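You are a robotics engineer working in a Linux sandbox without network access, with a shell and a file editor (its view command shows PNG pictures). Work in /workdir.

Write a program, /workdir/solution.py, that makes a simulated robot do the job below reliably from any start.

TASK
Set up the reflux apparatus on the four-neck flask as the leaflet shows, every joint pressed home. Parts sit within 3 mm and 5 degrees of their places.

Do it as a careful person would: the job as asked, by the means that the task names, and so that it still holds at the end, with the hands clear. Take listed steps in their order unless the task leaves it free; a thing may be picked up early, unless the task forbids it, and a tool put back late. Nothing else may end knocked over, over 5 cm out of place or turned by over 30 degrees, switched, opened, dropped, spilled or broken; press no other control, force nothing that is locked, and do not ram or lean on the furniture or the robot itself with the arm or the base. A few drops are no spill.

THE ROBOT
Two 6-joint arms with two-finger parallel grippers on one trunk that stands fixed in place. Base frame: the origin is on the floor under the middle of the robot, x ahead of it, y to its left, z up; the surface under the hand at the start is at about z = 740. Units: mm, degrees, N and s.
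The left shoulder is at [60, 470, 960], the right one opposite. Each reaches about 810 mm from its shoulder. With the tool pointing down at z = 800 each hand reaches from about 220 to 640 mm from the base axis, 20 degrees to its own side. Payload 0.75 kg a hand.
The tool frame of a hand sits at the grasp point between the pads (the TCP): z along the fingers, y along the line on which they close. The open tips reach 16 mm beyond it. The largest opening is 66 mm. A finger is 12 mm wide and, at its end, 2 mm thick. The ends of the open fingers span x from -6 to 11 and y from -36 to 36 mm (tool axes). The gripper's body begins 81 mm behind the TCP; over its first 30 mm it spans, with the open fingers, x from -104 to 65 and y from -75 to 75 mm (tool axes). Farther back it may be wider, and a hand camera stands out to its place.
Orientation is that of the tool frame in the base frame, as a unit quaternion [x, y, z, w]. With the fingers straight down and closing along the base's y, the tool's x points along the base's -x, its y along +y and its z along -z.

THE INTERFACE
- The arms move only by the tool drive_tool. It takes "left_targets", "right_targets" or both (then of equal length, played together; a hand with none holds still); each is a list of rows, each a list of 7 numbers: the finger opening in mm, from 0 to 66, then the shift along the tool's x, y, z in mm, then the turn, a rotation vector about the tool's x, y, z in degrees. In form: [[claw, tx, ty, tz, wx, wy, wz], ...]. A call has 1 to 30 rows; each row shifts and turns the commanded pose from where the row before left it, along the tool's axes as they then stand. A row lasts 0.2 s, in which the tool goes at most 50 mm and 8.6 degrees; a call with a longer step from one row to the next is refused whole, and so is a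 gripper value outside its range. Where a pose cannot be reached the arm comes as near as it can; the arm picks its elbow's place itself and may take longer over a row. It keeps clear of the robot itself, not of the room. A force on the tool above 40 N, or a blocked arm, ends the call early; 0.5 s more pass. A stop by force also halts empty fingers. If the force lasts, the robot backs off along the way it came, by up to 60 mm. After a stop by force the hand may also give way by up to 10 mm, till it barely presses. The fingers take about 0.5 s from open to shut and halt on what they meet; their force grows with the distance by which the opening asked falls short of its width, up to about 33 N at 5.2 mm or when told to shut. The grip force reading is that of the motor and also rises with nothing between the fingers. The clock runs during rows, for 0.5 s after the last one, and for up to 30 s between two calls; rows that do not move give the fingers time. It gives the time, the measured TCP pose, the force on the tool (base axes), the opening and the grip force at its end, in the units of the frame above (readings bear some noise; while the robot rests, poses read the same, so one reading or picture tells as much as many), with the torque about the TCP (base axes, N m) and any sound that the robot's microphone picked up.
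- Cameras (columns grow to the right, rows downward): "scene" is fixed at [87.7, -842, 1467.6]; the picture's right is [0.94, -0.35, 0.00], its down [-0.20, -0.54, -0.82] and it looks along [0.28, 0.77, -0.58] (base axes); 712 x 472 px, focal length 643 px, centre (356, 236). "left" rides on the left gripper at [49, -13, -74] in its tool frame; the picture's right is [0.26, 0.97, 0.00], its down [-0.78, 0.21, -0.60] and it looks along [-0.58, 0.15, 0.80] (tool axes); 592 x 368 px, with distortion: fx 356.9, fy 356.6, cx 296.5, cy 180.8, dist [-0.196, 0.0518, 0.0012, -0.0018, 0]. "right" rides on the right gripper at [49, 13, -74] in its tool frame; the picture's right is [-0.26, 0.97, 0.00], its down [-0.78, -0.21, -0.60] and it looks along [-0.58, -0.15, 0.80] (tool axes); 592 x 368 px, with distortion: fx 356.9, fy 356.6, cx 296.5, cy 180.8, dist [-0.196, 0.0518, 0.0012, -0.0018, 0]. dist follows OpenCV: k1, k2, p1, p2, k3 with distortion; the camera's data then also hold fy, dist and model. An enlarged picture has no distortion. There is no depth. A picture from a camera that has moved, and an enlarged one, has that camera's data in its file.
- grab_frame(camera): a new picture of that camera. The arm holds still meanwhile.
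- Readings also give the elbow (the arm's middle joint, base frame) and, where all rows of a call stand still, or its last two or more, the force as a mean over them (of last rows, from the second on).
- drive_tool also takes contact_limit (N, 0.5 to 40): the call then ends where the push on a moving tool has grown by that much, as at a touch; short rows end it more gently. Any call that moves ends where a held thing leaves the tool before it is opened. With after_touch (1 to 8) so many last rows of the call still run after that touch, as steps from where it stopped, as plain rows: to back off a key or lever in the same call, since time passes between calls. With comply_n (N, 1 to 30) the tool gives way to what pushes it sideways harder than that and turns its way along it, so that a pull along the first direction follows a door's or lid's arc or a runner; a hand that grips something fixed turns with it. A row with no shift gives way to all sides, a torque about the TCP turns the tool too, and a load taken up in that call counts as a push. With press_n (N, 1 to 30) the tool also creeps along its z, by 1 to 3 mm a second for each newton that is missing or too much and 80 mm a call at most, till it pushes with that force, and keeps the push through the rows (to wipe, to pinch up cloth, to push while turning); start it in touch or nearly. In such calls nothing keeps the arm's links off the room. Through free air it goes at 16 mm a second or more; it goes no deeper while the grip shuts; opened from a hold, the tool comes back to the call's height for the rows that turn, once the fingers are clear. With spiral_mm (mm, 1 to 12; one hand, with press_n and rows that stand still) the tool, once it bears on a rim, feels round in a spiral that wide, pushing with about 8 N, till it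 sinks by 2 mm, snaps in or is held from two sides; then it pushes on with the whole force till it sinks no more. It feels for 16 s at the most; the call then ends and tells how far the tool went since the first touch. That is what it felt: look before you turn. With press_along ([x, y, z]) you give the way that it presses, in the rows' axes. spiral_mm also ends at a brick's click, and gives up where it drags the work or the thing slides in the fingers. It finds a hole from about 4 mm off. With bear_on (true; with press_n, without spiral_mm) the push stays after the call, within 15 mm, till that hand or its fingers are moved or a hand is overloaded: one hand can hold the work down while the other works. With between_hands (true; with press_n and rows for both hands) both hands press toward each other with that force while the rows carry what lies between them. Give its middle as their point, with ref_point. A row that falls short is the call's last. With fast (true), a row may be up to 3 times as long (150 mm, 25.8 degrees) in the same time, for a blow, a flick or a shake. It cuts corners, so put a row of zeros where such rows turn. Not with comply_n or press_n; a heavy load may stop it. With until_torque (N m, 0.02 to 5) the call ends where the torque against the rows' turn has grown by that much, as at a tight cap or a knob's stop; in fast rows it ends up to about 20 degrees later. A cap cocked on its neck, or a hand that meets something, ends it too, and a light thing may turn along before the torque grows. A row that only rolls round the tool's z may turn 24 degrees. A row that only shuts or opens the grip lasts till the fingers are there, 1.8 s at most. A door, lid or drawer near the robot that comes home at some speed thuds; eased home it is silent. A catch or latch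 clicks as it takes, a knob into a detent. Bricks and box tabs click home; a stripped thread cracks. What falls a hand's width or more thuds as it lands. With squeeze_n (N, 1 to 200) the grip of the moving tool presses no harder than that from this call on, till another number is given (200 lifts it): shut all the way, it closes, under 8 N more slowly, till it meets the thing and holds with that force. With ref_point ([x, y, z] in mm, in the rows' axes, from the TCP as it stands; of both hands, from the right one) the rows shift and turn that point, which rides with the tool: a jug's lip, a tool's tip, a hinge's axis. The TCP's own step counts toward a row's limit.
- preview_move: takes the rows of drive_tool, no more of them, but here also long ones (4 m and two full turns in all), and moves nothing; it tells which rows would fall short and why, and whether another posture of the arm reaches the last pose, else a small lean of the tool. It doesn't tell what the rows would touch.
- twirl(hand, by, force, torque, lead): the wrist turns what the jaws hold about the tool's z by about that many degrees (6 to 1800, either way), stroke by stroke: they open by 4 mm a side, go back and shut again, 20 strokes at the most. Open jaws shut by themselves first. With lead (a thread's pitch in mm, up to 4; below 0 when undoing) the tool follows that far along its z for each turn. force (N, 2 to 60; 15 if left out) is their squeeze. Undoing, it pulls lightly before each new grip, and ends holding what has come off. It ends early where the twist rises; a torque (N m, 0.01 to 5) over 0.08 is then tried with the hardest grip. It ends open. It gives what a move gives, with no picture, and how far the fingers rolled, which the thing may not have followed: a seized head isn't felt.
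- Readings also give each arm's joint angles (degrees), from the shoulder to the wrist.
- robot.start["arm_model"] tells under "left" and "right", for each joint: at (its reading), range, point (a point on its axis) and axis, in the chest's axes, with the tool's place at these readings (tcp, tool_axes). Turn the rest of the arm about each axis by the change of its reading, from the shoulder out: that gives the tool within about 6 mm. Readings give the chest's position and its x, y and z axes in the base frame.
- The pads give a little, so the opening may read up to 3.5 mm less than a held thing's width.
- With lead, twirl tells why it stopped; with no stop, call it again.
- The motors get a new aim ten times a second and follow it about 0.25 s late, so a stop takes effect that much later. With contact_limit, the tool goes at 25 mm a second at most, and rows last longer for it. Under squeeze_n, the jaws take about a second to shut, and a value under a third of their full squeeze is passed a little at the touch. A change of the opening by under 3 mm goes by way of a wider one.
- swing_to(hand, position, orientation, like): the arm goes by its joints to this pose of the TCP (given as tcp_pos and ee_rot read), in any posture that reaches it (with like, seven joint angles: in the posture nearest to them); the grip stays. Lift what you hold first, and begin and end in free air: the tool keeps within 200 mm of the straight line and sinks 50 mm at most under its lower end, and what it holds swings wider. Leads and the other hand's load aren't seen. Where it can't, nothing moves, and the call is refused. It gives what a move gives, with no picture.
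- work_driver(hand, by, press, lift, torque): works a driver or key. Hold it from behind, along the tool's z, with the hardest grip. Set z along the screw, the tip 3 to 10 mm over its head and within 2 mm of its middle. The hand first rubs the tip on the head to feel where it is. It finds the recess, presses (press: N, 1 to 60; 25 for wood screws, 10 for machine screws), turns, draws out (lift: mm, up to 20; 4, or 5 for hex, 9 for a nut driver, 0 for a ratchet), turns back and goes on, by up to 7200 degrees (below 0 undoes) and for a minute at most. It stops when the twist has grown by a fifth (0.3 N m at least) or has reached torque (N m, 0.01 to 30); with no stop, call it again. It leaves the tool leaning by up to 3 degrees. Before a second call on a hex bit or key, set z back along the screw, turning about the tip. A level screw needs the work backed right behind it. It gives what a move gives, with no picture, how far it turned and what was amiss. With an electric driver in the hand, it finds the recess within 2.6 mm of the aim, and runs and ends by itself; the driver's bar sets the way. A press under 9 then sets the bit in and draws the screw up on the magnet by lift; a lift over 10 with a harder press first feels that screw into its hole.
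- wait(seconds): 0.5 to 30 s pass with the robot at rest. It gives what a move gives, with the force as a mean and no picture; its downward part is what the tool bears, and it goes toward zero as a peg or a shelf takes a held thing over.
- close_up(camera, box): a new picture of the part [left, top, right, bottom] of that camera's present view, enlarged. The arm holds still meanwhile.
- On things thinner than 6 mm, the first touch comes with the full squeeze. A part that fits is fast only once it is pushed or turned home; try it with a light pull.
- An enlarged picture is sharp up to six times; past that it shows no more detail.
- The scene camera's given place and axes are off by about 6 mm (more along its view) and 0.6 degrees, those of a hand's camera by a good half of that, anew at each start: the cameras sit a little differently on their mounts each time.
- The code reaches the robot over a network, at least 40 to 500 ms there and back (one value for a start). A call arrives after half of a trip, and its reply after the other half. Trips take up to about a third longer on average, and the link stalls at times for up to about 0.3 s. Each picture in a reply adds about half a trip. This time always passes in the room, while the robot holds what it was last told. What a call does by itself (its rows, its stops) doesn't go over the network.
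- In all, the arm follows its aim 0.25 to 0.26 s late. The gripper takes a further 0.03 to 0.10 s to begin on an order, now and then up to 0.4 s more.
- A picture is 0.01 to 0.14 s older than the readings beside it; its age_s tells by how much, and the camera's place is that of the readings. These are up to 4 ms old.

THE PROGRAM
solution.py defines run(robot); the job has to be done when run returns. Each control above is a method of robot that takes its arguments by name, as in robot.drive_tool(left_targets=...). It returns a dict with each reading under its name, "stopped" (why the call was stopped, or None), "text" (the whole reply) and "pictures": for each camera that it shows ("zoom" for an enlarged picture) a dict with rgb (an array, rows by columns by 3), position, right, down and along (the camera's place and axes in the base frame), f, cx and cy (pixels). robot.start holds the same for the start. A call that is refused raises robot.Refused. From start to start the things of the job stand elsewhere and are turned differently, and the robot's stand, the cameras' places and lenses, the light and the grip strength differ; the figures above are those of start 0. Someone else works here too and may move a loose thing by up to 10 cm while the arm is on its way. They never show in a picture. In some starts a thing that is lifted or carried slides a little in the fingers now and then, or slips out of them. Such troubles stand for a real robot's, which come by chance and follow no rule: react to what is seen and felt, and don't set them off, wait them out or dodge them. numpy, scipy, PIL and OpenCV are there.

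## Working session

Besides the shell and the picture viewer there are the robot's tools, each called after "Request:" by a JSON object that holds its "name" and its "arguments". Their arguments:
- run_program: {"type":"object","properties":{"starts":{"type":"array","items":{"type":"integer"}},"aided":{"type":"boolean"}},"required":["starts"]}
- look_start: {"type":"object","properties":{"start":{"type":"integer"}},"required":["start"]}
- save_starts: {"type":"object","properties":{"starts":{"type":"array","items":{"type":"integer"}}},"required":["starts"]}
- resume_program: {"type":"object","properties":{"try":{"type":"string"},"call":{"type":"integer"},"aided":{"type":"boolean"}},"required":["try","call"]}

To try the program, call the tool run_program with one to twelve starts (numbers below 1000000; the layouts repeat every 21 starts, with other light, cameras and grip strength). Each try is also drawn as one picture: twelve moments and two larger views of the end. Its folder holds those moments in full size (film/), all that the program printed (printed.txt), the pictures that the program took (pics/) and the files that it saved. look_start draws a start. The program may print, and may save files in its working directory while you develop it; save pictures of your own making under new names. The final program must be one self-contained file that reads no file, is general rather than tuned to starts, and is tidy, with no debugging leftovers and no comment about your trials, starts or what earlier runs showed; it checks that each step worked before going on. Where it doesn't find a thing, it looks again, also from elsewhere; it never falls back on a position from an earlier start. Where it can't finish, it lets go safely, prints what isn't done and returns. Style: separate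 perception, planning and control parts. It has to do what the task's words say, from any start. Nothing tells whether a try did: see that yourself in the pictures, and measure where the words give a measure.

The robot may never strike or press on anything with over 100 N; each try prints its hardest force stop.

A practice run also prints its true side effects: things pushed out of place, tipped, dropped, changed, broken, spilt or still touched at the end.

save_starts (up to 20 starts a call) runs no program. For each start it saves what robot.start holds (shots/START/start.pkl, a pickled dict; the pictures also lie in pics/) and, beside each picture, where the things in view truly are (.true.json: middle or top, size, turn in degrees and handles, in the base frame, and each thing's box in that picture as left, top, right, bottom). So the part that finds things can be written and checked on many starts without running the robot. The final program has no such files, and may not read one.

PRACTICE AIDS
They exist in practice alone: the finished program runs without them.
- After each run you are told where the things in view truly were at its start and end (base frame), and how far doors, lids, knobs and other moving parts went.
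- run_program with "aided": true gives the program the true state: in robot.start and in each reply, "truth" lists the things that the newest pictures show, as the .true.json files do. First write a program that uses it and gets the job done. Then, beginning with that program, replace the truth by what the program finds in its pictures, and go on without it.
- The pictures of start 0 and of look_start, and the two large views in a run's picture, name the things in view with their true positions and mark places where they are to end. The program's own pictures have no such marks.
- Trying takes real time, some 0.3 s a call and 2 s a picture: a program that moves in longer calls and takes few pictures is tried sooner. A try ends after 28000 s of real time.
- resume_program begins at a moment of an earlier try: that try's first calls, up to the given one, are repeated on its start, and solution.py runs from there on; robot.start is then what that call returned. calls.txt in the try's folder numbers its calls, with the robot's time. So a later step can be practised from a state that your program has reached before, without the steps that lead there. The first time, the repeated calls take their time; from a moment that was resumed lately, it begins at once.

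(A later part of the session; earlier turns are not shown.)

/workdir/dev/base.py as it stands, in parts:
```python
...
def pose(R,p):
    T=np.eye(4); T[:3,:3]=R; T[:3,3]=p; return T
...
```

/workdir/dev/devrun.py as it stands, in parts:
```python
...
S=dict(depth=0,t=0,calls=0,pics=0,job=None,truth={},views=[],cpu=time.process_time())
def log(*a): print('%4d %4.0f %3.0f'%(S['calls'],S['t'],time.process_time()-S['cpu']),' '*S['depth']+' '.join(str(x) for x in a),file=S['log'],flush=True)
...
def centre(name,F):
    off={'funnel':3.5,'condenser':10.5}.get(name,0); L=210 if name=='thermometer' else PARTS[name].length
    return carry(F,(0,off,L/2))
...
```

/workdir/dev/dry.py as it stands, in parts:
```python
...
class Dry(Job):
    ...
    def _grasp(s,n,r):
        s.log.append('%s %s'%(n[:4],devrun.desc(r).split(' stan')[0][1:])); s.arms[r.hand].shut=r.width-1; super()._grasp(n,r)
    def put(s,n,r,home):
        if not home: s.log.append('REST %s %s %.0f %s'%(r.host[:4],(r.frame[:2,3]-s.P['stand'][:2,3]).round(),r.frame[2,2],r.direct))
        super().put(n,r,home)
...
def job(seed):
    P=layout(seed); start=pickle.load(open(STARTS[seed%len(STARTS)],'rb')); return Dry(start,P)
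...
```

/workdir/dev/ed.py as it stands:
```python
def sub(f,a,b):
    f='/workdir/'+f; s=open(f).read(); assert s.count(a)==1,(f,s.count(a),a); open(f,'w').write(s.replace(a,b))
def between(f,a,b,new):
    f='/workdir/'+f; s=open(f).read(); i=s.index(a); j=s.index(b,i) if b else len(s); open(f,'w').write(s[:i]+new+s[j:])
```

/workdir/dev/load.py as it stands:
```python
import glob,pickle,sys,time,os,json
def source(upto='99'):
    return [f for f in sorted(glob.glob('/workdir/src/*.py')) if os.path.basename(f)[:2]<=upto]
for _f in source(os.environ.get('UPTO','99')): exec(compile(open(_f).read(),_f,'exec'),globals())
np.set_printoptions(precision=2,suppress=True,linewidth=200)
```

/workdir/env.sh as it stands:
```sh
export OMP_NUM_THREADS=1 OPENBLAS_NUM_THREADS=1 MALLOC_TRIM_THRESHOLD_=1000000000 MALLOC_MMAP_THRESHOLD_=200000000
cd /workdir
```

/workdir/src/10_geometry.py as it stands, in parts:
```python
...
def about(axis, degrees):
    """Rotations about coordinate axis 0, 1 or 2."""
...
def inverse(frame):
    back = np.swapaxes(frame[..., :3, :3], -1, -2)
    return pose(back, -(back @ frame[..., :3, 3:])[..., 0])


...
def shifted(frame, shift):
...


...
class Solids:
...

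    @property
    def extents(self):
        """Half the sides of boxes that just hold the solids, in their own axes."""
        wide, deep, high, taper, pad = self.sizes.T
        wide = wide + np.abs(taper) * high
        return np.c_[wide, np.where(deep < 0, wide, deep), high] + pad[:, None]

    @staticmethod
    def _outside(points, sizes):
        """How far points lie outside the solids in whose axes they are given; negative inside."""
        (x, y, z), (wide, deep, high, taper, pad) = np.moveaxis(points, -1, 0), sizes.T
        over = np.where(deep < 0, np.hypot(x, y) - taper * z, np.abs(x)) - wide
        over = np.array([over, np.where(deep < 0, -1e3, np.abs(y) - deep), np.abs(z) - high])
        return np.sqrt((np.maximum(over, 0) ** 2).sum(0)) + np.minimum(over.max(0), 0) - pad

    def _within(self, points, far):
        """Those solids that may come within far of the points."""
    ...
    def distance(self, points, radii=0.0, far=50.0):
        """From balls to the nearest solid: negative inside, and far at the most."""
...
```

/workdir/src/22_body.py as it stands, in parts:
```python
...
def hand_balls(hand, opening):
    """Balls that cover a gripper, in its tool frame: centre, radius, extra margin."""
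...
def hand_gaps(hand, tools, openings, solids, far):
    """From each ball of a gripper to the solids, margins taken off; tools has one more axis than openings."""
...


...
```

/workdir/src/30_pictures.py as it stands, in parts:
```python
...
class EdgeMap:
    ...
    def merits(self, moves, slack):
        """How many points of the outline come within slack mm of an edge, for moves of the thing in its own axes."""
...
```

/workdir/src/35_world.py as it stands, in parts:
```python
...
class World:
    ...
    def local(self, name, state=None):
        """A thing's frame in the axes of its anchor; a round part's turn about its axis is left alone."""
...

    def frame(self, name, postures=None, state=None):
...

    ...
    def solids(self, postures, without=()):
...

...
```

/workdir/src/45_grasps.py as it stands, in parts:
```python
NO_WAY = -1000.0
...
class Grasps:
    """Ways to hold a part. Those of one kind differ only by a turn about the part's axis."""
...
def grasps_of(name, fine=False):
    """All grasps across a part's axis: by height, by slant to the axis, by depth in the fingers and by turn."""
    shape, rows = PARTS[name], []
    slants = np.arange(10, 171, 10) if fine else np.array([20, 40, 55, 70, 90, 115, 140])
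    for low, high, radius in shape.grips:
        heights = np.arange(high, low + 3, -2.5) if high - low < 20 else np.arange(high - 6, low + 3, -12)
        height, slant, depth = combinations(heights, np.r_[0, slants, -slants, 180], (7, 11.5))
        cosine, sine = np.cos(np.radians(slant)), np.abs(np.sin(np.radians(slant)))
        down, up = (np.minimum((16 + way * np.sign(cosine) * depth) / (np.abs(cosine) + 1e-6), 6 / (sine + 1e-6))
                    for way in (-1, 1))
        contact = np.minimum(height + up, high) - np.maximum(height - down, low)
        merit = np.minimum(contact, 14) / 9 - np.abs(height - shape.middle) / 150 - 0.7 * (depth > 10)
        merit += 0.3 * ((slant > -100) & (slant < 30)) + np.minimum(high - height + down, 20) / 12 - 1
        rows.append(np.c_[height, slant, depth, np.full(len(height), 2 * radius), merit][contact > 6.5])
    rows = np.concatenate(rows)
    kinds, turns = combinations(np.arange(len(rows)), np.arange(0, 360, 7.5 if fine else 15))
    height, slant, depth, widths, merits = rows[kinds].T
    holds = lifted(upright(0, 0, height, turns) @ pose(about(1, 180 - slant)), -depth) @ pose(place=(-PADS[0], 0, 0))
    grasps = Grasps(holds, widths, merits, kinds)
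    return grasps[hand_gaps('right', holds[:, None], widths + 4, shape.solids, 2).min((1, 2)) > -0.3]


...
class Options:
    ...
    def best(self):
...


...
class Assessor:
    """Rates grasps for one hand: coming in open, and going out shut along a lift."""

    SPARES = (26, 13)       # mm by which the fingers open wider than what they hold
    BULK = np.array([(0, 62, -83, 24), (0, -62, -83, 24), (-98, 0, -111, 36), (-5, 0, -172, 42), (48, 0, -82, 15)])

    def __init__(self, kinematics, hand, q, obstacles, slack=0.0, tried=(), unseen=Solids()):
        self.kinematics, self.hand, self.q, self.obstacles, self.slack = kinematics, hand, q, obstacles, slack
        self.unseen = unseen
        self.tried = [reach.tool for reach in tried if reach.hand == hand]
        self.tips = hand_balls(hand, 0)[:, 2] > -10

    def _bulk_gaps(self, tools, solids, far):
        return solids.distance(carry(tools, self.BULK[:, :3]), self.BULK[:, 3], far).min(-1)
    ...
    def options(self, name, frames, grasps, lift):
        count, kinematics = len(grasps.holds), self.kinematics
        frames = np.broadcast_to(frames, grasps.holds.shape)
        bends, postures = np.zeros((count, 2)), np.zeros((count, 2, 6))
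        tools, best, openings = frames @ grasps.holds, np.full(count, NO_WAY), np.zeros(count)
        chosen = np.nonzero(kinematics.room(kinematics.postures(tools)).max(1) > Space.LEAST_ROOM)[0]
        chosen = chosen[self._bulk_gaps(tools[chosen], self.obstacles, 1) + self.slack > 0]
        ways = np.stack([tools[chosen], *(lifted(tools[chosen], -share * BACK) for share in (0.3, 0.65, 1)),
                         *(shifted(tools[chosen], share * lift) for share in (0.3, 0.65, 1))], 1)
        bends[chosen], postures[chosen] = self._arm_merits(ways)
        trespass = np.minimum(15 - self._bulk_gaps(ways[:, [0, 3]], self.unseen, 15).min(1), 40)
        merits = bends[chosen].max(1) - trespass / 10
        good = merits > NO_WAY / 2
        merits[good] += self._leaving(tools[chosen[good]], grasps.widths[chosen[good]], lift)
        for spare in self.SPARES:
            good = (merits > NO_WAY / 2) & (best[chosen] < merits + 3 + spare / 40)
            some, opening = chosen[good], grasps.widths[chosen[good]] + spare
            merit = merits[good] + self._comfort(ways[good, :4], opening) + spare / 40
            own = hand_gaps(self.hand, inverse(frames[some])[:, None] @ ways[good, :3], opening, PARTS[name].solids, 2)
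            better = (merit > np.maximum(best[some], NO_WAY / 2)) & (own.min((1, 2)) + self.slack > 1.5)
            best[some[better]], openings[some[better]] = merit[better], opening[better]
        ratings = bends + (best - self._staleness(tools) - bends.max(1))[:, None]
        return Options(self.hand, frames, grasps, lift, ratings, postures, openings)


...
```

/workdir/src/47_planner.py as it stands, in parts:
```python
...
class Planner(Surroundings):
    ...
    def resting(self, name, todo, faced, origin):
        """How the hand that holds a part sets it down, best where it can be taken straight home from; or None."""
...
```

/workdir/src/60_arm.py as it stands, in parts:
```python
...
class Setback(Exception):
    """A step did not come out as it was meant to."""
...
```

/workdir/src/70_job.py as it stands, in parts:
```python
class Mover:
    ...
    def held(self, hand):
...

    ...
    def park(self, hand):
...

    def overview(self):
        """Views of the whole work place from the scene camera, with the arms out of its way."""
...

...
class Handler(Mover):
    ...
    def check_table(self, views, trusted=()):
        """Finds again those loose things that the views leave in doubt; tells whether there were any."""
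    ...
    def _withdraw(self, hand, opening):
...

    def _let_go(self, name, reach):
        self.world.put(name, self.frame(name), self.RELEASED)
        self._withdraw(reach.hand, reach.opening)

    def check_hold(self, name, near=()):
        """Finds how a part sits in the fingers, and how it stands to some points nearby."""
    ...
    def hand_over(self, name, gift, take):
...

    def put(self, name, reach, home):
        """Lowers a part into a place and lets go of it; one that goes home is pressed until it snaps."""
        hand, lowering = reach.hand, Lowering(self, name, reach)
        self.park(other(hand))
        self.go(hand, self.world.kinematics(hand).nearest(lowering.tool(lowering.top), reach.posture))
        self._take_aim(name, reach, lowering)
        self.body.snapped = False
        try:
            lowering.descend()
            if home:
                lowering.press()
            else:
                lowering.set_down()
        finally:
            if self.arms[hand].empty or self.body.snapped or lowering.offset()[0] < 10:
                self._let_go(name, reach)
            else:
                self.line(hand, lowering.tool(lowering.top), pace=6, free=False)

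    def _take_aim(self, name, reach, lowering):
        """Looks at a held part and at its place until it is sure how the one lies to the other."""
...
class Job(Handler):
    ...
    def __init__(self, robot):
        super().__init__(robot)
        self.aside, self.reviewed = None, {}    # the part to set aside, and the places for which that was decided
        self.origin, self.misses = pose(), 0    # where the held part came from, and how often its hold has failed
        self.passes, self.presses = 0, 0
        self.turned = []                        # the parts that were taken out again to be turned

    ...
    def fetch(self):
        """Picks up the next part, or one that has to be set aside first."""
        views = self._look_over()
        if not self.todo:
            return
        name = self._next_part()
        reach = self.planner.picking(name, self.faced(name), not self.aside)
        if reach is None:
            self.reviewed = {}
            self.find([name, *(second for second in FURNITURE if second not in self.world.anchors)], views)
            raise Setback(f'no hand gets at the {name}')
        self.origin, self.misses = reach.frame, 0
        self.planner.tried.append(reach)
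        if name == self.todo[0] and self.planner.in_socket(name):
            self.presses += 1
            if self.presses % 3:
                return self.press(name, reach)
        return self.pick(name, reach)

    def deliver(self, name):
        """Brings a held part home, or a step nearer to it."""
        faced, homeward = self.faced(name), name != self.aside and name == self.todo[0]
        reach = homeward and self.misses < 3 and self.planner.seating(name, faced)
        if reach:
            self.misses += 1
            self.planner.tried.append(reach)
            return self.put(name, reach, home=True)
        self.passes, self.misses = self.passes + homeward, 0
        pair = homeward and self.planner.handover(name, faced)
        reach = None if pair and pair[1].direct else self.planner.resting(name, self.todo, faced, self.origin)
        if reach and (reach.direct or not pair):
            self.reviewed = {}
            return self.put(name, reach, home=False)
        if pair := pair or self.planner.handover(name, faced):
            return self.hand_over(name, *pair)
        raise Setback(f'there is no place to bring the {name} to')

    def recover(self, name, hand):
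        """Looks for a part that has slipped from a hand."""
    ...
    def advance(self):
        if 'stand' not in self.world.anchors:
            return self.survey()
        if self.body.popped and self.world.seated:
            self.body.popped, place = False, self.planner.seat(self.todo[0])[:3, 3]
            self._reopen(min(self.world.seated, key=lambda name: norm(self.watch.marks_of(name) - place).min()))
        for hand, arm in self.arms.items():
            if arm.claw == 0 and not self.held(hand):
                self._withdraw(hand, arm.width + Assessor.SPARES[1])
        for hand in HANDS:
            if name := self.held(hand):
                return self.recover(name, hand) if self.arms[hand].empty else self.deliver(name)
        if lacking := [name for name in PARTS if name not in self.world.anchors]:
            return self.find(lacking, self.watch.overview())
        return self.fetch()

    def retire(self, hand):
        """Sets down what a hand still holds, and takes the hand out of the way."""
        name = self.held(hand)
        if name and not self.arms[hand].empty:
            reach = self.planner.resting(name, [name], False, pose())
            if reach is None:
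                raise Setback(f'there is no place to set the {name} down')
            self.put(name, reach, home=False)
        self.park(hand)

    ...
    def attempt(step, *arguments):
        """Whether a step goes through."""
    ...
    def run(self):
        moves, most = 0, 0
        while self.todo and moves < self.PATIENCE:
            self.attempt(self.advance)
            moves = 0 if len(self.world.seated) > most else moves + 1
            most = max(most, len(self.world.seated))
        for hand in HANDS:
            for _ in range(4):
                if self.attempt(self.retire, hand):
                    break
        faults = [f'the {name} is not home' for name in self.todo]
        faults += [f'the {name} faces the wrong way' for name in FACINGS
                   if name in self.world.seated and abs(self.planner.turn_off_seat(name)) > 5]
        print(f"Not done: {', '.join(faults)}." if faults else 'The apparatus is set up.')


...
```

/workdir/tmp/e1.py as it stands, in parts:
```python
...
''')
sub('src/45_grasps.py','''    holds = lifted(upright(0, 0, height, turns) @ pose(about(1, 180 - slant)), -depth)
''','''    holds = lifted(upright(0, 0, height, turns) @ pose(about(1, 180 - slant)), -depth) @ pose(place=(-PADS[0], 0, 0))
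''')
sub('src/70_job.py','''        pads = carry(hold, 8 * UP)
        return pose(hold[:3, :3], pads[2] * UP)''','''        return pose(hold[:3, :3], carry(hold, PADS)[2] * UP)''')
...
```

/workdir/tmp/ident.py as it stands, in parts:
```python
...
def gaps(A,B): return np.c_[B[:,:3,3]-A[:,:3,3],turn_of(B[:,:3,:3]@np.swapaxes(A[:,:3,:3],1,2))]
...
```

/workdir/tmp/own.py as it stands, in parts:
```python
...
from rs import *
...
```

```bash
cd /workdir && cat src/40_space.py && sed -n 1,200p dev/dry.py
```

```text
# --------------------------------------------------------------------------
# Planning: paths, grasps, viewpoints and places
# --------------------------------------------------------------------------
class Space:
    """How far one arm, with its opening and its load, stays from everything else."""

    FAR = 40.0
    LEAST_ROOM = 6.0
    SINGULAR = 12.0
    NEAREST_LOAD = 235.0

    def __init__(self, kinematics, hand, obstacles, opening, load=None):
        self.kinematics, self.obstacles = kinematics, obstacles
        balls = hand_balls(hand, opening)
        self.bulky = balls[balls[:, 2] < -70][:-3]
        self.load = np.zeros((0, 4)) if load is None else load
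        self.centres = np.r_[balls[:, :3], self.load[:, :3]]
        self.radii = np.r_[balls[:, 3] + balls[:, 4], self.load[:, 3]]

    def _free(self, centres, radii):
        return self.obstacles.distance(centres, radii, self.FAR).min(-1)

    def hand_clearance(self, tool):
        return self._free(carry(tool, self.centres), self.radii)

    def arm_clearance(self, q):
        """Of the links from the room, and of the hand from its own arm; negative past a joint's end."""
        room = self.kinematics.room(q)
        tool, links, radius = link_balls(self.kinematics, np.nan_to_num(q))
        own = np.r_[self.bulky[:, :4], self.load]
        apart = norm(carry(tool, own[:, :3])[..., None, :] - links[..., None, 1:, :]) - own[:, 3:] - radius
        behind = carry(tool, self.centres[[0, -1]])[..., 0].min(-1) - 40
        free = np.minimum.reduce([self._free(links, radius + 12), 5 * apart.min((-1, -2)), behind])
        return np.where(room > self.LEAST_ROOM, free, -50.0)

    def clearance(self, q):
        return np.minimum(self.arm_clearance(q), self.hand_clearance(self.kinematics.forward(np.nan_to_num(q))))

    def steady(self, q):
        """Whether postures keep away from a stretched wrist, where small moves need large turns."""
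        return np.abs(np.nan_to_num(q[..., 4])) > self.SINGULAR + 4


class Router:
    """Grows two trees of postures toward each other, then cuts the path short."""

    REACH = np.array([7.0, 7.0, 6.0, 3.0, 3.5, 1.5])    # mm of travel for each degree
    CROSSING = np.array([0.7, 0.7, 0.7, 2.5, 0, 0])     # how slow other joints must be where the wrist passes straight

    def __init__(self, space, start, goal, berth):
        self.space, self.ends, self.berth = space, np.array([start, goal]), berth
        self.slack = np.clip(space.clearance(self.ends), -15, berth ** 2 / 40) - 1
        self.places = self._landmarks(self.ends)
        self.least_bend = min(space.SINGULAR, np.abs(self.ends[:, 4]).min() - 1)

    def _landmarks(self, q):
        return carry(self.space.kinematics.forward(q), [(0, 0, 0), (-90, 0, -110), (0, 70, -80)])

    def _length(self, step):
        return norm(step * self.REACH)

    def _clear_share(self, a, b):
        """The share of the way from a to b that keeps its distance, which grows away from the ends."""
        count = int(self._length(b - a) / 14) + 1
        q = a + (b - a) * np.arange(1, count + 1)[:, None] / count
        away = norm(self._landmarks(q)[:, None] - self.places).max(-1)
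        fine = self.space.clearance(q) >= np.minimum((self.slack + self.berth * away / 140).min(1), self.berth)
        bent = np.abs(q[:, 4]) > self.least_bend
        if (np.abs(b - a) * self.CROSSING).max() > abs(b[4] - a[4]):
            fine &= bent
        if len(self.space.load):
            loads = carry(self.space.kinematics.forward(np.r_[self.ends, q]), self.space.load[:, :3].mean(0))
            fine &= loads[2:, 0] > min(self.space.NEAREST_LOAD + 40, loads[:2, 0].min() - 10)
        halts = np.nonzero(bent[:count if fine.all() else max(0, fine.argmin() - 1)])[0]
        return (halts.max(initial=-1) + 1) / count

    def _sample(self, rng):
        share = rng.random()
        spread = rng.choice([0.25, 0.6, 1.2]) * np.array([25, 25, 25, 40, 40, 50])
        q = self.ends[0] + share * (self.ends[1] - self.ends[0]) + spread * rng.normal(size=6) - [0, 8, 4, 0, 0, 0]
        if self.ends[0, 4] * self.ends[1, 4] > 0 and self.berth > 20:
            q[4] = np.copysign(q[4], self.ends[0, 4])
        return q

    def _grow(self, tree, target):
        nearest = min(tree, key=lambda path: self._length(path[-1] - target))
        share = self._clear_share(nearest[-1], target)
        if share > 0:
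            tree.append(nearest + [nearest[-1] + share * (target - nearest[-1])])
        return share

    def search(self, rng, tries):
        if self._clear_share(*self.ends) == 1:
            return list(self.ends)
        trees = [[[self.ends[0]]], [[self.ends[1]]]]
        for turn in range(tries):
            first, second = trees[turn % 2], trees[1 - turn % 2]
            if self._grow(first, self._sample(rng)) > 0 and self._grow(second, first[-1][-1]) == 1:
                return self._shorten(trees[0][-1] + trees[1][-1][-2::-1], rng)
        return None

    def _shorten(self, path, rng):
        for _ in range(30):
            if len(path) < 3:
                break
            i, j = sorted(rng.choice(len(path) - 1, 2, replace=False))
            a, b = (path[k] + share * (path[k + 1] - path[k]) for k, share in zip((i, j), rng.random(2)))
            if abs(a[4]) > self.least_bend and self._clear_share(a, b) == 1:
                path = path[:i + 1] + [a, b] + path[j + 1:]
        k = 1
        while k < len(path) - 1:
            if self._clear_share(path[k - 1], path[k + 1]) == 1:
                del path[k]
            else:
                k += 1
        return path
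"""dry.py first last: the job on made-up layouts, with ideal arms and perfect sight"""
import sys; sys.path.insert(0,'/workdir/dev')
from load import *
import devrun,types,traceback
STARTS=sorted(glob.glob('/workdir/runs/0[23]*/views.pkl'))
def balls(n,F): return carry(F,SHAPES[n].balls[:,:3]),SHAPES[n].balls[:,3]
def layout(seed):
    r=np.random.default_rng(seed); s=np.array([r.choice([400,450,450]),r.choice(np.arange(-200,101,50)),TABLE])
    P={'stand':upright(*s,0),'leaflet':upright(*(s+(r.uniform(224,249),r.uniform(-133,-59),0)),r.uniform(-3,3))}
    def free(n,F,gap,skip=()):
        c,rad=balls(n,F)
        return c[:,0].min()>215 and all(SHAPES[m].solids.at(G).distance(c,rad).min()>gap and SHAPES[n].solids.at(F).distance(*balls(m,G)).min()>gap for m,G in P.items() if m not in skip)
    for n,x,y in (('holder',(-57,93),(179,252)),('rack',(-62,4),(-243,-139))):
        while n not in P:
            F=upright(*(s+(r.uniform(*x),r.uniform(*y),0)),r.choice([90,-90])+r.normal()*12)
            if free(n,F,3): P[n]=F
    P['thermometer']=P['holder']@upright(0,0,16,0)
    for n in r.permutation([n for n in PARTS if n!='thermometer']):
        n=str(n); sh=PARTS[n]; mode=r.choice(list('UCBLI'),p=[.66,.12,.07,.13,.02] if sh.length<50 else [.68,.12,.07,.13,0])
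        for k in range(3000):
            if k==1500: mode='U'
            xy=s+(r.uniform(-170,180),r.uniform(-315,315),0); yaw=r.uniform(0,360); skip=()
            if mode=='U': F=upright(*xy,yaw)
            elif mode=='I': F=upright(*(xy+sh.length*UP),yaw)@pose(about(0,180))
            elif mode=='B': F=upright(*(s+(r.uniform(-50,100),r.uniform(-60,60),12.05)),yaw)
            elif mode=='C': h,pl=CUPS[sh.foot][r.integers(len(CUPS[sh.foot]))]; F=P[h]@upright(*pl,yaw); skip=(h,)
            else:
                F=lifted(upright(*xy,yaw)@pose(about(1,90)@about(2,r.uniform(0,360))),-sh.middle); c,rad=balls(n,F)
                if (c[:,2]-rad).min()<TABLE-sh.balls[np.abs(sh.balls[:,1])<1,3].max()-1: continue
                F[2,3]+=TABLE+.1-(c[:,2]-rad).min()
            if free(n,F,5,skip+('stand',)*(mode=='B')) and (mode!='B' or SHAPES['stand'].solids.at(P['stand']).distance(*balls(n,shifted(F,8*UP))).min()>4): P[n]=F; break
    return P
def describe(P):
    s=P['stand'][:3,3]; o=[]
    for n in ['holder','rack',*PARTS]:
        F=P[n]; c=carry(F,SHAPES[n].middle*UP)-s
        o.append('%s%.0f,%.0f%s'%(n[:2],c[0],c[1],'' if n in FURNITURE else ('U' if F[2,2]>.95 else 'I' if F[2,2]<-.95 else 'L')+('%d'%(F[2,3]-740) if F[2,2]>.95 and F[2,3]>745 else '')))
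    return '%s %s'%(s[:2],' '.join(o))
class Dry(Job):
    def __init__(s,start,P):
        super().__init__(types.SimpleNamespace(start=start)); s.P=P; s.log=[]
        s.watch.take=lambda *a,**k:None; s.watch.absorb=lambda *a,**k:None; s.watch.evidence=lambda *a:Evidence(3,3,0,50,45)
    def survey(s):
        for n,F in s.P.items(): s.world.put(n,F,np.full(6,.3))
        for h in HANDS: s.arms[h].q=s.planner.parked[h].copy()
    def _track(s,*a,**k): return True
    def find(s,*a,**k): pass
    def _askew(s,n): return n in FACINGS and abs(s.planner.turn_off_seat(n))>3.5
    def look_at_facing(s,*a): return []
    def _unknown_side(s,*a): return np.eye(3)
    def _grasp(s,n,r):
        s.log.append('%s %s'%(n[:4],devrun.desc(r).split(' stan')[0][1:])); s.arms[r.hand].shut=r.width-1; super()._grasp(n,r)
    def put(s,n,r,home):
        if not home: s.log.append('REST %s %s %.0f %s'%(r.host[:4],(r.frame[:2,3]-s.P['stand'][:2,3]).round(),r.frame[2,2],r.direct))
        super().put(n,r,home)
    def attempt(s,step,*a):
        try: step(*a)
        except Setback as e: s.log.append('!! %s'%e); return False
        return True
def follow(s,path,free=True):
    if not (s.kinematics.admitting(s.q,2).room(np.array(path))>.5).all(): raise Setback('the %s arm cannot reach there'%s.hand)
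    s.q=np.array(path[-1])
def grip(s,o): s.claw=float(np.clip(o,0,66)); s.width=s.claw or s.shut
def press(s): s._step(0); s.mover.body.snapped=True
Arm.follow=follow; Arm.grip=grip; Arm.relax=lambda s:None; Lowering.press=press
Lowering.set_down=lambda s:s._step(0)
Lowering.doubt=lambda s:np.eye(3)*.1
MarkFinder.__init__=lambda s:None
import builtins,load
def job(seed):
    P=layout(seed); start=pickle.load(open(STARTS[seed%len(STARTS)],'rb')); return Dry(start,P)
if __name__=='__main__':
    Job.PATIENCE=10
    for seed in (range(int(sys.argv[1]),int(sys.argv[2])) if sys.argv[1]!='-' else map(int,sys.argv[2:])):
        j=job(seed); t=time.process_time(); out=sys.stdout; sys.stdout=io.StringIO()
        try: j.run()
        except Exception: j.log.append(traceback.format_exc())
        sys.stdout=out; plain=len(j.log)==7
        print(seed,'FAIL' if j.todo else 'ok','%.0fs'%(time.process_time()-t),*(() if plain else (describe(j.P),'\n    ',' | '.join(j.log))),flush=True)
```

```bash
cd /workdir && . ./env.sh && cp -r src tmp/src_042 && python3 - <<'E'
import sys; sys.path.insert(0,'/workdir/dev')
from ed import *
sub('dev/dry.py',"""s.arms[r.hand].shut=r.width-1; super()._grasp(n,r)
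""","""s.arms[r.hand].shut=r.width-1; super()._grasp(n,r)
    def pick(s,n,r):
        super().pick(n,r)
        if os.environ.get('SLIDE'):
            g=s.planner.rng; k=g.choice([.3,1,2.5],p=[.4,.45,.15]); L=s.world.local(n); piv=pose(place=PADS)
            for _ in range(50):
                a,d=g.normal()*10*k,np.clip(g.normal(size=2)*3*k,-6,6); M=shifted(piv@pose(about(1,a))@inverse(piv)@L,(d[0],0,d[1])); b=hand_balls(r.hand,r.width+6)
                if SHAPES[n].solids.at(M).distance(b[:,:3],b[:,3]).min()>-3: s.world.put(n,M,np.full(6,.3),r.hand); s.log[-1]+=' slid %.0f %s'%(a,d.round()); break
""")
E
( SLIDE=1 timeout 500 python3 dev/dry.py 0 6 > tmp/dry_old_a.log 2>&1 & ) ; SLIDE=1 timeout 500 python3 dev/dry.py 6 12 > tmp/dry_old_b.log 2>&1; sleep 20; cat tmp/dry_old_[ab].log | grep -c FAIL; cat tmp/dry_old_[ab].log | grep -A1 FAIL | cut -c1-420; cat tmp/dry_old_[ab].log | grep -c '^[0-9]* ok'
python3 - <<'E'
import sys; sys.path.insert(0,'/workdir/dev')
from load import *
for n in PARTS:
    g=grasps_of(n); body=hand_balls('right',0)[:,2]<-70
    d=hand_gaps('right',g.holds[:,None],g.widths+4,PARTS[n].solids,20)[:,0][:,body].min(1)
    print(n,len(d),[(t,int((d<t).sum())) for t in(1.5,4,8,12)],'merits %.1f..%.1f'%(g.merits.min(),g.merits.max()),'best tight %.2f'%g.merits[d<6].max(initial=-9))
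E
```

```text
1
2 FAIL 47s [ 450. -150.] ho33,232 ra-44,-175 ad4,121U se-107,65U co-91,119U fu73,-247U dr-94,-252U st-71,-180U16 th33,232U16 
     adap r h46 a0 o50 m17.1 slid 3 [1. 1.] | sept r h42 a55 o51 m17.1 slid 6 [1. 4.] | cond r h135 a20 o60 m19.0 slid -2 [-0. -1.] | funn r h101 a-40 o58 m19.0 slid 2 [ 5. -4.] | !! there is no place to bring the funnel to | !! there is no place to bring the funnel to | !! there is no place to bring the funnel to | !! there is no place to bring the funnel to | !! there is no place to bring the funnel to | !! there i
8
adapter 5040 [(1.5, 0), (4, 0), (8, 0), (12, 48)] merits -0.6..2.4 best tight -9.00
septum 4296 [(1.5, 0), (4, 0), (8, 0), (12, 0)] merits -0.5..2.4 best tight -9.00
condenser 7241 [(1.5, 60), (4, 124), (8, 327), (12, 583)] merits -1.0..2.5 best tight 2.42
funnel 7173 [(1.5, 72), (4, 138), (8, 293), (12, 414)] merits -1.0..2.5 best tight 2.47
drying tube 2712 [(1.5, 24), (4, 24), (8, 72), (12, 120)] merits 0.4..2.5 best tight 1.38
stopper 4224 [(1.5, 0), (4, 0), (8, 0), (12, 0)] merits -0.5..2.4 best tight -9.00
thermometer 5304 [(1.5, 336), (4, 408), (8, 528), (12, 624)] merits 0.0..2.5 best tight 2.46
```

```bash
cd /workdir && . ./env.sh && pkill -f dry.py; python3 - <<'E'
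import sys; sys.path.insert(0,'/workdir/dev')
from ed import *
sub('src/45_grasps.py','''    grasps = Grasps(holds, widths, merits, kinds)
    return grasps[hand_gaps('right', holds[:, None], widths + 4, shape.solids, 2).min((1, 2)) > -0.3]
''','''    gaps = hand_gaps('right', holds[:, None], widths + 4, shape.solids, 8)[:, 0]
    cramp = 1 - gaps[:, hand_balls('right', 0)[:, 2] < -70].min(1) / 8
    return Grasps(holds, widths, merits - cramp, kinds)[gaps.min(1) > -0.3]
''')
sub('src/45_grasps.py','''    """Rates grasps for one hand: coming in open, and going out shut along a lift."""
''','''    """Rates grasps for one hand: coming in open, and going out shut along a lift.

    A slack, in mm, eases all gaps. It is for a part that is held already, whose hold is taken as it is.
    """
''')
sub('src/45_grasps.py','''            better = (merit > np.maximum(best[some], NO_WAY / 2)) & (own.min((1, 2)) + self.slack > 1.5)
''','''            lack = np.maximum(1.5 - self.slack - own.min((1, 2)), 0)
            merit += -np.minimum(lack, 3) if self.slack else NO_WAY * (lack > 0)
            better = merit > np.maximum(best[some], NO_WAY / 2)
''')
sub('src/70_job.py','''    def put(self, name, reach, home):
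''','''    def put(self, name, reach, home, by_sight=True):
''')
sub('src/70_job.py','''        self._take_aim(name, reach, lowering)
        self.body.snapped = False
''','''        if by_sight:
            self._take_aim(name, reach, lowering)
        self.body.snapped = False
''')
sub('src/70_job.py','''            return self.hand_over(name, *pair)
        raise Setback(f'there is no place to bring the {name} to')
''','''            return self.hand_over(name, *pair)
        self.check_table(self.check_hold(name) + self.overview())
        raise Setback(f'there is no place to bring the {name} to')
''')
between('src/70_job.py','    def retire(self, hand):','    @staticmethod\n    def attempt','''    def retire(self, hand, by_sight):
        """Sets down what a hand still holds, at worst back where it came from, and takes the hand out of the way."""
        name, arm = self.held(hand), self.arms[hand]
        if name and not arm.empty:
            reach = self.planner.resting(name, [name], False, pose())
            if reach is None and (by_sight or self.source.hand != hand):
                raise Setback(f'there is no place to set the {name} down')
            self.put(name, reach or self.source, home=False, by_sight=by_sight)
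        elif arm.claw == 0 and not name:
            self._withdraw(hand, arm.width + Assessor.SPARES[1])
        self.park(hand)

''')
sub('src/70_job.py','''            for _ in range(4):
                if self.attempt(self.retire, hand):
''','''            for by_sight in (True, True, True, False, False, False):
                if self.attempt(self.retire, hand, by_sight):
''')
sub('src/70_job.py','''        self.origin, self.misses = pose(), 0    # where the held part came from, and how often its hold has failed
''','''        self.source, self.misses = None, 0      # how the held part was picked up, and how often its hold has failed
''')
sub('src/70_job.py','self.origin, self.misses = reach.frame, 0','self.source, self.misses = reach, 0')
sub('src/70_job.py','self.planner.resting(name, self.todo, faced, self.origin)','self.planner.resting(name, self.todo, faced, self.source.frame)')
E
grep -n "origin" src/70_job.py; awk 'length>120{print FILENAME": "FNR}' src/*.py; python3 tmp/own.py -a; sed -n '/^class Solids/,/^def in_sight/p' src/10_geometry.py
```

```text
left 30.3
slide 0 swing 0 gap hand-part 0.3 0.3 seat True rest True pass True
slide -2 swing 0 gap hand-part -1.5 -1.5 seat True rest True pass True
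slide -4 swing 0 gap hand-part -3.2 -3.2 seat True rest True pass True
slide 0 swing 2 gap hand-part -0.6 -0.6 seat True rest True pass True
slide 0 swing -2 gap hand-part 1.6 1.6 seat True rest True pass True
slide 0 swing 4 gap hand-part -1.4 -1.4 seat True rest True pass True
slide 0 swing -4 gap hand-part 3.0 3.0 seat True rest True pass True
slide -3 swing 3 gap hand-part -3.9 -3.9 seat True rest True pass True
slide -3 swing -3 gap hand-part -0.3 -0.3 seat True rest True pass True
slide -8 swing 8 gap hand-part -9.9 -9.9 seat True rest True pass True
class Solids:
    """Boxes, cones and balls. A size is: half x, y and z, taper, padding; y < 0 makes it round."""

    def __init__(self, frames=(), sizes=()):
        self.frames = np.reshape(frames, (-1, 4, 4))
        self.sizes = np.reshape(sizes, (-1, 5))

    @classmethod
    def balls(cls, centres, radii):
        return cls(pose(place=centres), np.c_[np.zeros((len(radii), 4)), radii])

    def __add__(self, other):
        return Solids(np.r_[self.frames, other.frames], np.r_[self.sizes, other.sizes])

    def at(self, frame):
        return Solids(frame @ self.frames, self.sizes)

    @property
    def extents(self):
        """Half the sides of boxes that just hold the solids, in their own axes."""
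        wide, deep, high, taper, pad = self.sizes.T
        wide = wide + np.abs(taper) * high
        return np.c_[wide, np.where(deep < 0, wide, deep), high] + pad[:, None]

    @staticmethod
    def _outside(points, sizes):
        """How far points lie outside the solids in whose axes they are given; negative inside."""
        (x, y, z), (wide, deep, high, taper, pad) = np.moveaxis(points, -1, 0), sizes.T
        over = np.where(deep < 0, np.hypot(x, y) - taper * z, np.abs(x)) - wide
        over = np.array([over, np.where(deep < 0, -1e3, np.abs(y) - deep), np.abs(z) - high])
        return np.sqrt((np.maximum(over, 0) ** 2).sum(0)) + np.minimum(over.max(0), 0) - pad

    def _within(self, points, far):
        """Those solids that may come within far of the points."""
        centres, extents = self.frames[:, :3, 3], (np.abs(self.frames[:, :3, :3]) * self.extents[:, None]).sum(2) + far
        near = ((centres + extents > points.min(0)) & (centres - extents < points.max(0))).all(1)
        return Solids(self.frames[near], self.sizes[near])

    def distance(self, points, radii=0.0, far=50.0):
        """From balls to the nearest solid: negative inside, and far at the most."""
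        flat = np.reshape(points, (-1, 3)).astype('f4')
        radii = np.broadcast_to(radii, np.shape(points)[:-1]).ravel().astype('f4')
        result = np.full(len(flat), far, 'f4')
        near = self._within(flat, radii.max() + far) if len(flat) else self
        turns, centres = near.frames[:, :3, :3].astype('f4'), near.frames[:, :3, 3].astype('f4')
        sizes = near.sizes.astype('f4')
        bounds = norm(np.maximum(sizes[:, :3], 0)) + sizes[:, 4] + np.float32(far + 2)
        for first in range(0, len(flat), 4000):
            some, pads = flat[first:first + 4000], radii[first:first + 4000]
            apart = (some ** 2).sum(1)[:, None] + (centres ** 2).sum(1) - 2 * some @ centres.T
            i, j = np.nonzero(apart < (bounds + pads[:, None]) ** 2)
            local = np.einsum('nk,nkl->nl', some[i] - centres[j], turns[j])
            np.minimum.at(result, first + i, self._outside(local, sizes[j]) - pads[i])
        return result.reshape(np.shape(points)[:-1])

    def cut(self, starts, ends):
        """Whether the straight lines from starts to ends run through any solid."""
        centres, extents, ways = self.frames[:, :3, 3], self.extents, ends - starts
        along, lengths = ways @ centres.T - (ways * starts).sum(1)[:, None], (ways ** 2).sum(1)[:, None]
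        nearest = np.clip(along / lengths, 0, 1)
        apart = (starts ** 2).sum(1)[:, None] + (centres ** 2).sum(1) - 2 * starts @ centres.T
        i, j = np.nonzero(apart + nearest * (nearest * lengths - 2 * along) < (extents ** 2).sum(1))
        start, way = np.einsum('ank,nkl->anl', [starts[i] - centres[j], ways[i]], self.frames[j, :3, :3])
        sides = (np.array([-extents[j], extents[j]]) - start) / np.where(way == 0, 1e-9, way)
        enter, leave = np.maximum(sides.min(0).max(1), 0), np.minimum(sides.max(0).min(1), 1)
        i, j, start, way, enter, leave = (some[enter < leave] for some in (i, j, start, way, enter, leave))
        shares = enter + (leave - enter) * np.array([0.03, 0.1, 0.22, 0.36, 0.5, 0.64, 0.78, 0.93])[:, None]
        inside = (self._outside(start + shares[..., None] * way, self.sizes[j]) < -0.15).any(0)
        return np.bincount(i[inside], minlength=len(starts)) > 0
```

```bash
cd /workdir && . ./env.sh && python3 - <<'E'
import sys; sys.path.insert(0,'/workdir/dev')
from ed import *
sub('src/70_job.py','''        for hand, arm in self.arms.items():
            if arm.claw == 0 and not self.held(hand):
                self._withdraw(hand, arm.width + Assessor.SPARES[1])
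        for hand in HANDS:
''','''        self.open_idle_hands()
        for hand in HANDS:
''')
sub('src/70_job.py','''    def _let_go(self, name, reach):
''','''    def open_idle_hands(self):
        """Opens and draws back a hand that is shut though it has nothing to hold."""
        for hand, arm in self.arms.items():
            if arm.claw == 0 and not self.held(hand):
                self._withdraw(hand, arm.width + Assessor.SPARES[1])

    def _let_go(self, name, reach):
''')
sub('src/70_job.py','''        name, arm = self.held(hand), self.arms[hand]
        if name and not arm.empty:
''','''        self.open_idle_hands()
        name = self.held(hand)
        if name and not self.arms[hand].empty:
''')
sub('src/70_job.py','''        elif arm.claw == 0 and not name:
            self._withdraw(hand, arm.width + Assessor.SPARES[1])
        self.park(hand)
''','''        self.park(hand)
''')
E
( SLIDE=1 python3 dev/dry.py 0 40 > tmp/dry_a.log 2>&1 & ) ; ( SLIDE=1 python3 dev/dry.py 40 80 > tmp/dry_b.log 2>&1 & ); sleep 570; cat tmp/dry_[ab].log | grep -c '^[0-9]* ok'; cat tmp/dry_[ab].log | grep -A1 FAIL | cut -c1-600; cat tmp/dry_[ab].log | grep -o '!! [^|]*' | sort | uniq -c
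```

```text
55
42 FAIL 53s [400.  50.] ho-43,250 ra-54,-196 ad102,-192L se68,20U12 co-125,-15U fu105,104U dr69,154U st95,-92U th-43,250U16 
     adap r h50 a70 o50 m17.1 slid -1 [2. 0.] | !! no hand gets at the septum | !! no hand gets at the septum | !! no hand gets at the septum | !! no hand gets at the septum | !! no hand gets at the septum | !! no hand gets at the septum | !! no hand gets at the septum | !! no hand gets at the septum | !! no hand gets at the septum | !! no hand gets at the septum | !! no hand gets at the septum
--
45 FAIL 64s [450.   0.] ho20,236 ra-35,-173 ad-97,48U se77,-256U co-128,-12L fu-63,-173U16 dr99,46U12 st-88,113L th20,236U16 
     adap r h47 a20 o50 m18.9 slid -1 [2. 0.] | sept r h40 a0 o51 m18.1 slid 23 [ 2. -6.] | REST rack [  49. -174.] 1 True | sept r h40 a0 o51 m18.1 slid 4 [-0.  2.] | cond r h59 a-90 o60 m24.4 slid -66 [ 1. -3.] | !! the right arm finds no free way | !! the right arm finds no free way | !! the right arm finds no free way | !! the right arm finds no free way | !! the right arm finds no free way | !! the right arm finds no free way | !! the right arm finds no free way | !! the right arm finds no free way | !! the right arm finds no free way | !! the right arm finds no free way | !! there is no 
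      1 !! no hand gets at the septum
     10 !! no hand gets at the septum 
     10 !! the right arm finds no free way 
      3 !! there is no place to set the condenser down 
```

```bash
cd /workdir && while pgrep -f dev/dry.py >/dev/null; do sleep 10; done; cat tmp/dry_[ab].log | grep -c '^[0-9]* ok'; cat tmp/dry_[ab].log | grep -A1 FAIL | cut -c1-1200; cat tmp/dry_[ab].log | grep -o '!! [^|]*' | sort | uniq -c
```

```text
77
42 FAIL 53s [400.  50.] ho-43,250 ra-54,-196 ad102,-192L se68,20U12 co-125,-15U fu105,104U dr69,154U st95,-92U th-43,250U16 
     adap r h50 a70 o50 m17.1 slid -1 [2. 0.] | !! no hand gets at the septum | !! no hand gets at the septum | !! no hand gets at the septum | !! no hand gets at the septum | !! no hand gets at the septum | !! no hand gets at the septum | !! no hand gets at the septum | !! no hand gets at the septum | !! no hand gets at the septum | !! no hand gets at the septum | !! no hand gets at the septum
--
45 FAIL 64s [450.   0.] ho20,236 ra-35,-173 ad-97,48U se77,-256U co-128,-12L fu-63,-173U16 dr99,46U12 st-88,113L th20,236U16 
     adap r h47 a20 o50 m18.9 slid -1 [2. 0.] | sept r h40 a0 o51 m18.1 slid 23 [ 2. -6.] | REST rack [  49. -174.] 1 True | sept r h40 a0 o51 m18.1 slid 4 [-0.  2.] | cond r h59 a-90 o60 m24.4 slid -66 [ 1. -3.] | !! the right arm finds no free way | !! the right arm finds no free way | !! the right arm finds no free way | !! the right arm finds no free way | !! the right arm finds no free way | !! the right arm finds no free way | !! the right arm finds no free way | !! the right arm finds no free way | !! the right arm finds no free way | !! the right arm finds no free way | !! there is no place to set the condenser down | !! there is no place to set the condenser down | !! there is no place to set the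 condenser down | Traceback (most recent call last):
--
65 FAIL 47s [ 400. -200.] ho84,222 ra-52,-242 ad-25,-249U16 se126,15U co-117,290U fu-50,47U12 dr-75,186U st89,-180U th84,222U16 
     adap r h46 a0 o50 m19.4 slid -1 [2. 0.] | !! no hand gets at the septum | !! no hand gets at the septum | !! no hand gets at the septum | !! no hand gets at the septum | !! no hand gets at the septum | !! no hand gets at the septum | !! no hand gets at the septum | !! no hand gets at the septum | !! no hand gets at the septum | !! no hand gets at the septum | !! no hand gets at the septum
      2 !! no hand gets at the septum
     20 !! no hand gets at the septum 
     10 !! the right arm finds no free way 
      3 !! there is no place to set the condenser down 
```

```bash
cd /workdir && grep -A28 '^45 FAIL' tmp/dry_b.log | tail -27 | cut -c1-200; cat src/20_kinematics.py | sed -n '/def postures/,$p'
```

```text
  File "/workdir/dev/dry.py", line 83, in <module>
    try: j.run()
         ~~~~~^^
  File "/workdir/src/70_job.py", line 560, in run
    if self.attempt(self.retire, hand, by_sight):
       ~~~~~~~~~~~~^^^^^^^^^^^^^^^^^^^^^^^^^^^^^
  File "/workdir/dev/dry.py", line 64, in attempt
    try: step(*a)
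         ~~~~^^^^
  File "/workdir/src/70_job.py", line 539, in retire
    self.put(name, reach or self.source, home=False, by_sight=by_sight)
    ~~~~~~~~^^^^^^^^^^^^^^^^^^^^^^^^^^^^^^^^^^^^^^^^^^^^^^^^^^^^^^^^^^^
TypeError: Dry.put() got an unexpected keyword argument 'by_sight'

46 ok 22s [450. 100.] ho83,185 ra-28,-165 ad2,-231U se160,118U co-38,-252U fu68,-280U dr-124,-31U st-133,-69U th83,185U16 
     ther l h116 a-70 o33 m16.1 slid 0 [-1. -0.] | REST stan [-129.  231.] 0 True | adap l h56 a55 o37 m13.2 slid -20 [-1. -0.] | sept l h41 a20 o51 m17.1 slid 1 [-1.  0.] | cond r h100 a55 o60 m18.7 
47 ok 21s [400.  50.] ho88,202 ra-28,-224 ad128,106U se-18,-119U co94,286U fu-161,-283U dr-112,-224U16 st-102,69L th88,202U16 
     adap l h55 a40 o50 m16.0 slid 3 [1. 1.] | sept r h38 a-20 o51 m17.8 slid -2 [ 0. -4.] | REST rack [  56. -224.] 1 True | sept r h40 a0 o51 m18.1 slid -7 [ 3. -1.] | cond l h172 a20 o49 m18.9 slid
48 ok 12s [ 400. -100.] ho41,242 ra-11,-221 ad-48,107U se-157,-103I co115,232U16 fu-166,-233L dr-138,53L st-8,-136U th41,242U16 
     adap r h44 a-20 o50 m19.1 slid -1 [2. 0.] | sept r h10 a150 o43 m23.2 slid 9 [-5.  6.] | sept l h38 a-40 o38 m8.1 | cond l h88 a55 o60 m18.4 slid -2 [-1. -2.] | funn r h162 a-90 o36 m15.0 slid -9
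49 ok 19s [ 400. -100.] ho19,187 ra-21,-204 ad-135,214U se14,267U co-139,64U fu-21,116U dr-56,190U16 st29,-275L th19,187U16 
     adap r h47 a20 o50 m19.0 slid -1 [2. 0.] | sept l h41 a20 o51 m17.4 slid -16 [ 1. -3.] | REST stan [108. 304.] 1 True | sept l h41 a20 o51 m17.5 slid -13 [-1.  3.] | cond r h135 a20 o60 m19.1 sli
50 ok 22s [450.  50.] ho-21,226 ra-35,-215 ad-84,-32U se-165,63U co53,238U16 fu77,116U dr135,277L st43,-145U th-21,226U16 
     adap r h44 a-20 o50 m18.9 slid -1 [2. 0.] | sept l h40 a0 o51 m18.1 slid 4 [-0. -0.] | cond l h88 a55 o60 m18.6 slid 5 [-0.  1.] | funn l h128 a20 o58 m19.1 slid 2 [-1.  0.] | dryi l h56 a-90 o53
51 ok 21s [450. 100.] ho61,195 ra-34,-192 ad50,-197U16 se-61,304I co-44,-257U fu-26,279U dr25,90U st-131,24U th61,195U16 
     adap r h49 a20 o50 m19.0 slid 3 [1. 1.] | sept l h6 a-130 o43 m23.2 slid -1 [6. 6.] | sept r h38 a-40 o38 m8.4 | cond r h132 a-40 o60 m24.7 slid -14 [-3. -2.] | cond l h72 a-55 o47 m8.4 | funn l 
52 ok 15s [450.   0.] ho26,250 ra-46,-145 ad97,-215U se-37,89U co22,92U fu101,-156U dr133,40U st-145,-1U th26,250U16 
    def postures(self, tool):
        """Both wrist postures for tool poses, shape (..., 2, 6); NaN out of reach."""
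        tool = inverse(self.base) @ tool
        reach = tool[..., :3, 3] - self.hand * tool[..., :3, 2]
        span = norm(reach)
        with np.errstate(invalid='ignore'):
            lift = np.arccos((self.upper ** 2 + span ** 2 - self.fore ** 2) / (2 * self.upper * span))
            bend = np.arccos((span ** 2 - self.upper ** 2 - self.fore ** 2) / (2 * self.upper * self.fore))
        q0 = heading(reach)
        q1 = np.degrees(np.arctan2(norm(reach[..., :2]), reach[..., 2]) - lift) - self.crank
        q2 = np.degrees(bend) + self.crank
        rest = np.swapaxes(about(2, q0) @ about(1, q1 + q2), -1, -2) @ tool[..., :3, :3]
        q3 = heading(rest[..., 2])
        q4 = np.degrees(np.arctan2(norm(rest[..., :2, 2]), rest[..., 2, 2]))
        q5 = np.degrees(np.arctan2(rest[..., 2, 1], -rest[..., 2, 0]))
        both = [np.stack([q0, q1, q2, q3, q4, q5], -1), np.stack([q0, q1, q2, q3 + 180, -q4, q5 + 180], -1)]
        return wrapped(np.stack(both, -2) - self.offset)

    def nearest(self, tool, q):
        """The postures for tool poses that continue q, whatever the joints' ranges."""
        q = np.asarray(q, float)[..., None, :]
        options = q + wrapped(self.postures(tool) - q)
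        second = norm(options[..., 1, :] - q[..., 0, :]) < norm(options[..., 0, :] - q[..., 0, :])
        return np.where(second[..., None], options[..., 1, :], options[..., 0, :])

    def room(self, q):
        """Degrees left to the nearest end of a joint's range; negative out of reach."""
        return np.nan_to_num(np.minimum(q - self.low, self.high - q).min(-1), nan=-99)

    def loads(self, q):
        """Torques of the arm's own weight on its joints, in N m."""
        elbow, wrist, tool = self.chain(q)
        side = about(2, q[..., 0])[..., 1]
        pitch = (tool[..., :3, :3] @ about(2, -q[..., 5]))[..., 1]
        axes = [UP, side, side, unit(wrist - elbow), pitch, tool[..., :3, 2]]
        pivots = [self.shoulder, self.shoulder, elbow, wrist, wrist, wrist]
        links = [(1, 0.8, (self.shoulder + elbow) / 2), (2, 0.7, (elbow + wrist) / 2),
                 (5, 0.9, carry(tool, (-15, 0, -100)))]
        return np.stack([sum(mass * (np.cross(middle - pivots[j], -0.0098 * UP) * axes[j]).sum(-1)
                             for last, mass, middle in links if j <= last) for j in range(6)], -1)
```

```bash
cd /workdir && . ./env.sh && python3 - <<'E'
import sys; sys.path.insert(0,'/workdir/dev')
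from ed import *
sub('dev/dry.py',"def put(s,n,r,home):","def put(s,n,r,home,**k):")
sub('dev/dry.py',"super().put(n,r,home)","super().put(n,r,home,**k)")
E
cat > solution.py <<'E'
import os,sys
os.environ['OMP_NUM_THREADS']=os.environ['OPENBLAS_NUM_THREADS']='1'
sys.path.insert(0,'/workdir/dev')
import devrun
def hook(job):
    k=int(abs(job.body.robot.start['left_tcp_pos'][0])*10); done=set()
    for _ in range(70):
        if not job.todo: break
        job.attempt(job.advance)
        for hand in devrun.HANDS:
            name=job.held(hand)
            if name and name not in done and not job.arms[hand].empty:
                done.add(name); k+=1; mode=('sight','feel','source')[k%3]
                if mode=='source': job.planner.resting=lambda *a:None
                ok=any(job.attempt(job.retire,hand,mode=='sight') for _ in range(3))
                job.planner.__dict__.pop('resting',None)
                meant=devrun.centre(name,job.frame(name)); job.watch.overview()
                print('give up',name,mode,ok,'held',job.held(hand),'off by',(meant-devrun.S['truth'][name]['centre']).round())
    job.run()
def run(robot): devrun.run(robot,hook=hook,limit=1400,patience=10)
E
SLIDE=1 python3 dev/dry.py - 45 | cut -c1-1500
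```

```text
45 FAIL 69s [450.   0.] ho20,236 ra-35,-173 ad-97,48U se77,-256U co-128,-12L fu-63,-173U16 dr99,46U12 st-88,113L th20,236U16 
     adap r h47 a20 o50 m18.9 slid -1 [2. 0.] | sept r h40 a0 o51 m18.1 slid 23 [ 2. -6.] | REST rack [  49. -174.] 1 True | sept r h40 a0 o51 m18.1 slid 4 [-0.  2.] | cond r h59 a-90 o60 m24.4 slid -66 [ 1. -3.] | !! the right arm finds no free way | !! the right arm finds no free way | !! the right arm finds no free way | !! the right arm finds no free way | !! the right arm finds no free way | !! the right arm finds no free way | !! the right arm finds no free way | !! the right arm finds no free way | !! the right arm finds no free way | !! the right arm finds no free way | !! there is no place to set the condenser down | !! there is no place to set the condenser down | !! there is no place to set the condenser down | REST stan [-177.   69.] 0 False | Traceback (most recent call last):
  File "/workdir/dev/dry.py", line 83, in <module>
    try: j.run()
         ~~~~~^^
  File "/workdir/src/70_job.py", line 560, in run
    if self.attempt(self.retire, hand, by_sight):
       ~~~~~~~~~~~~^^^^^^^^^^^^^^^^^^^^^^^^^^^^^
  File "/workdir/dev/dry.py", line 64, in attempt
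    try: step(*a)
         ~~~~^^^^
  File "/workdir/src/70_job.py", line 539, in retire
    self.put(name, reach or self.source, home=False, by_sight=by_sight)
    ~~~~~~~~^^^^^^^^^^^^^^^^^^^^^^^^^^^^^^^^^^^^^^^^^^^^^^^^^^^^^^^^^^^
  File "/workdir/dev/dry.py", line 62, in put
    super().put(n,r,home,**k)
    ~~~~~~~~~~~^^^^^^^^^^^^^^
  File "/workdir/src/70_job.py", line 304, in put
    self.go(hand, self.world.kinematics(hand).nearest(lowering.tool(lowering.top), reach.posture))
    ~~~~~~~^^^^^^^^^^^^^^^^^^^^^^^^^^^^^^^^^^^^^^^^^^^^^^^^^^^^^^^^^^^^^^^^^^^^^^^^^^^^^^^^^^^^^^^
  File "/workdir/src/70_job.py", line 34, in go
    if not self._reach(hand, posture):
           ~~~~~~~~~~~^^^^^^^^^^^^^^^
  File "/workdir/src/70_job.py", line 22, in _reach
    route = self.planner.route(hand, posture, thorough)
  File "/workdir/src/47_planner.py", line 72, in route
    return next(filter(None, routes), None) if thorough else next(routes)
           ~~~~^^^^^^^^^^^^^^^^^^^^^^^^^^^^
  File "/workdir/src/47_planner.py", line 71, in <genexpr>
    routes = (Router(space, *ends, berth).search(self.rng, tries) for space, berth, tries in efforts)
              ~~~~~~~~~~~~~~~~~~~~~~~~~~~~~~~~~~^^^^^^^^^^^^^^^^^
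  File "/workdir/src/40_space.py", line 93, in search
    if self._clear_share(*self.ends) == 1:
       ~~~~~~~~~~~~~~~~~^^^^^^^^^^^^
  File "/workdir/src/40_space.py", line 64, in _clear_share
    count = int(self._length(b - a) / 14) + 1
            ~~~^^^^^^^^^^^^^^^^^^^^^^^^^^
ValueError: cannot convert float NaN to integer
```

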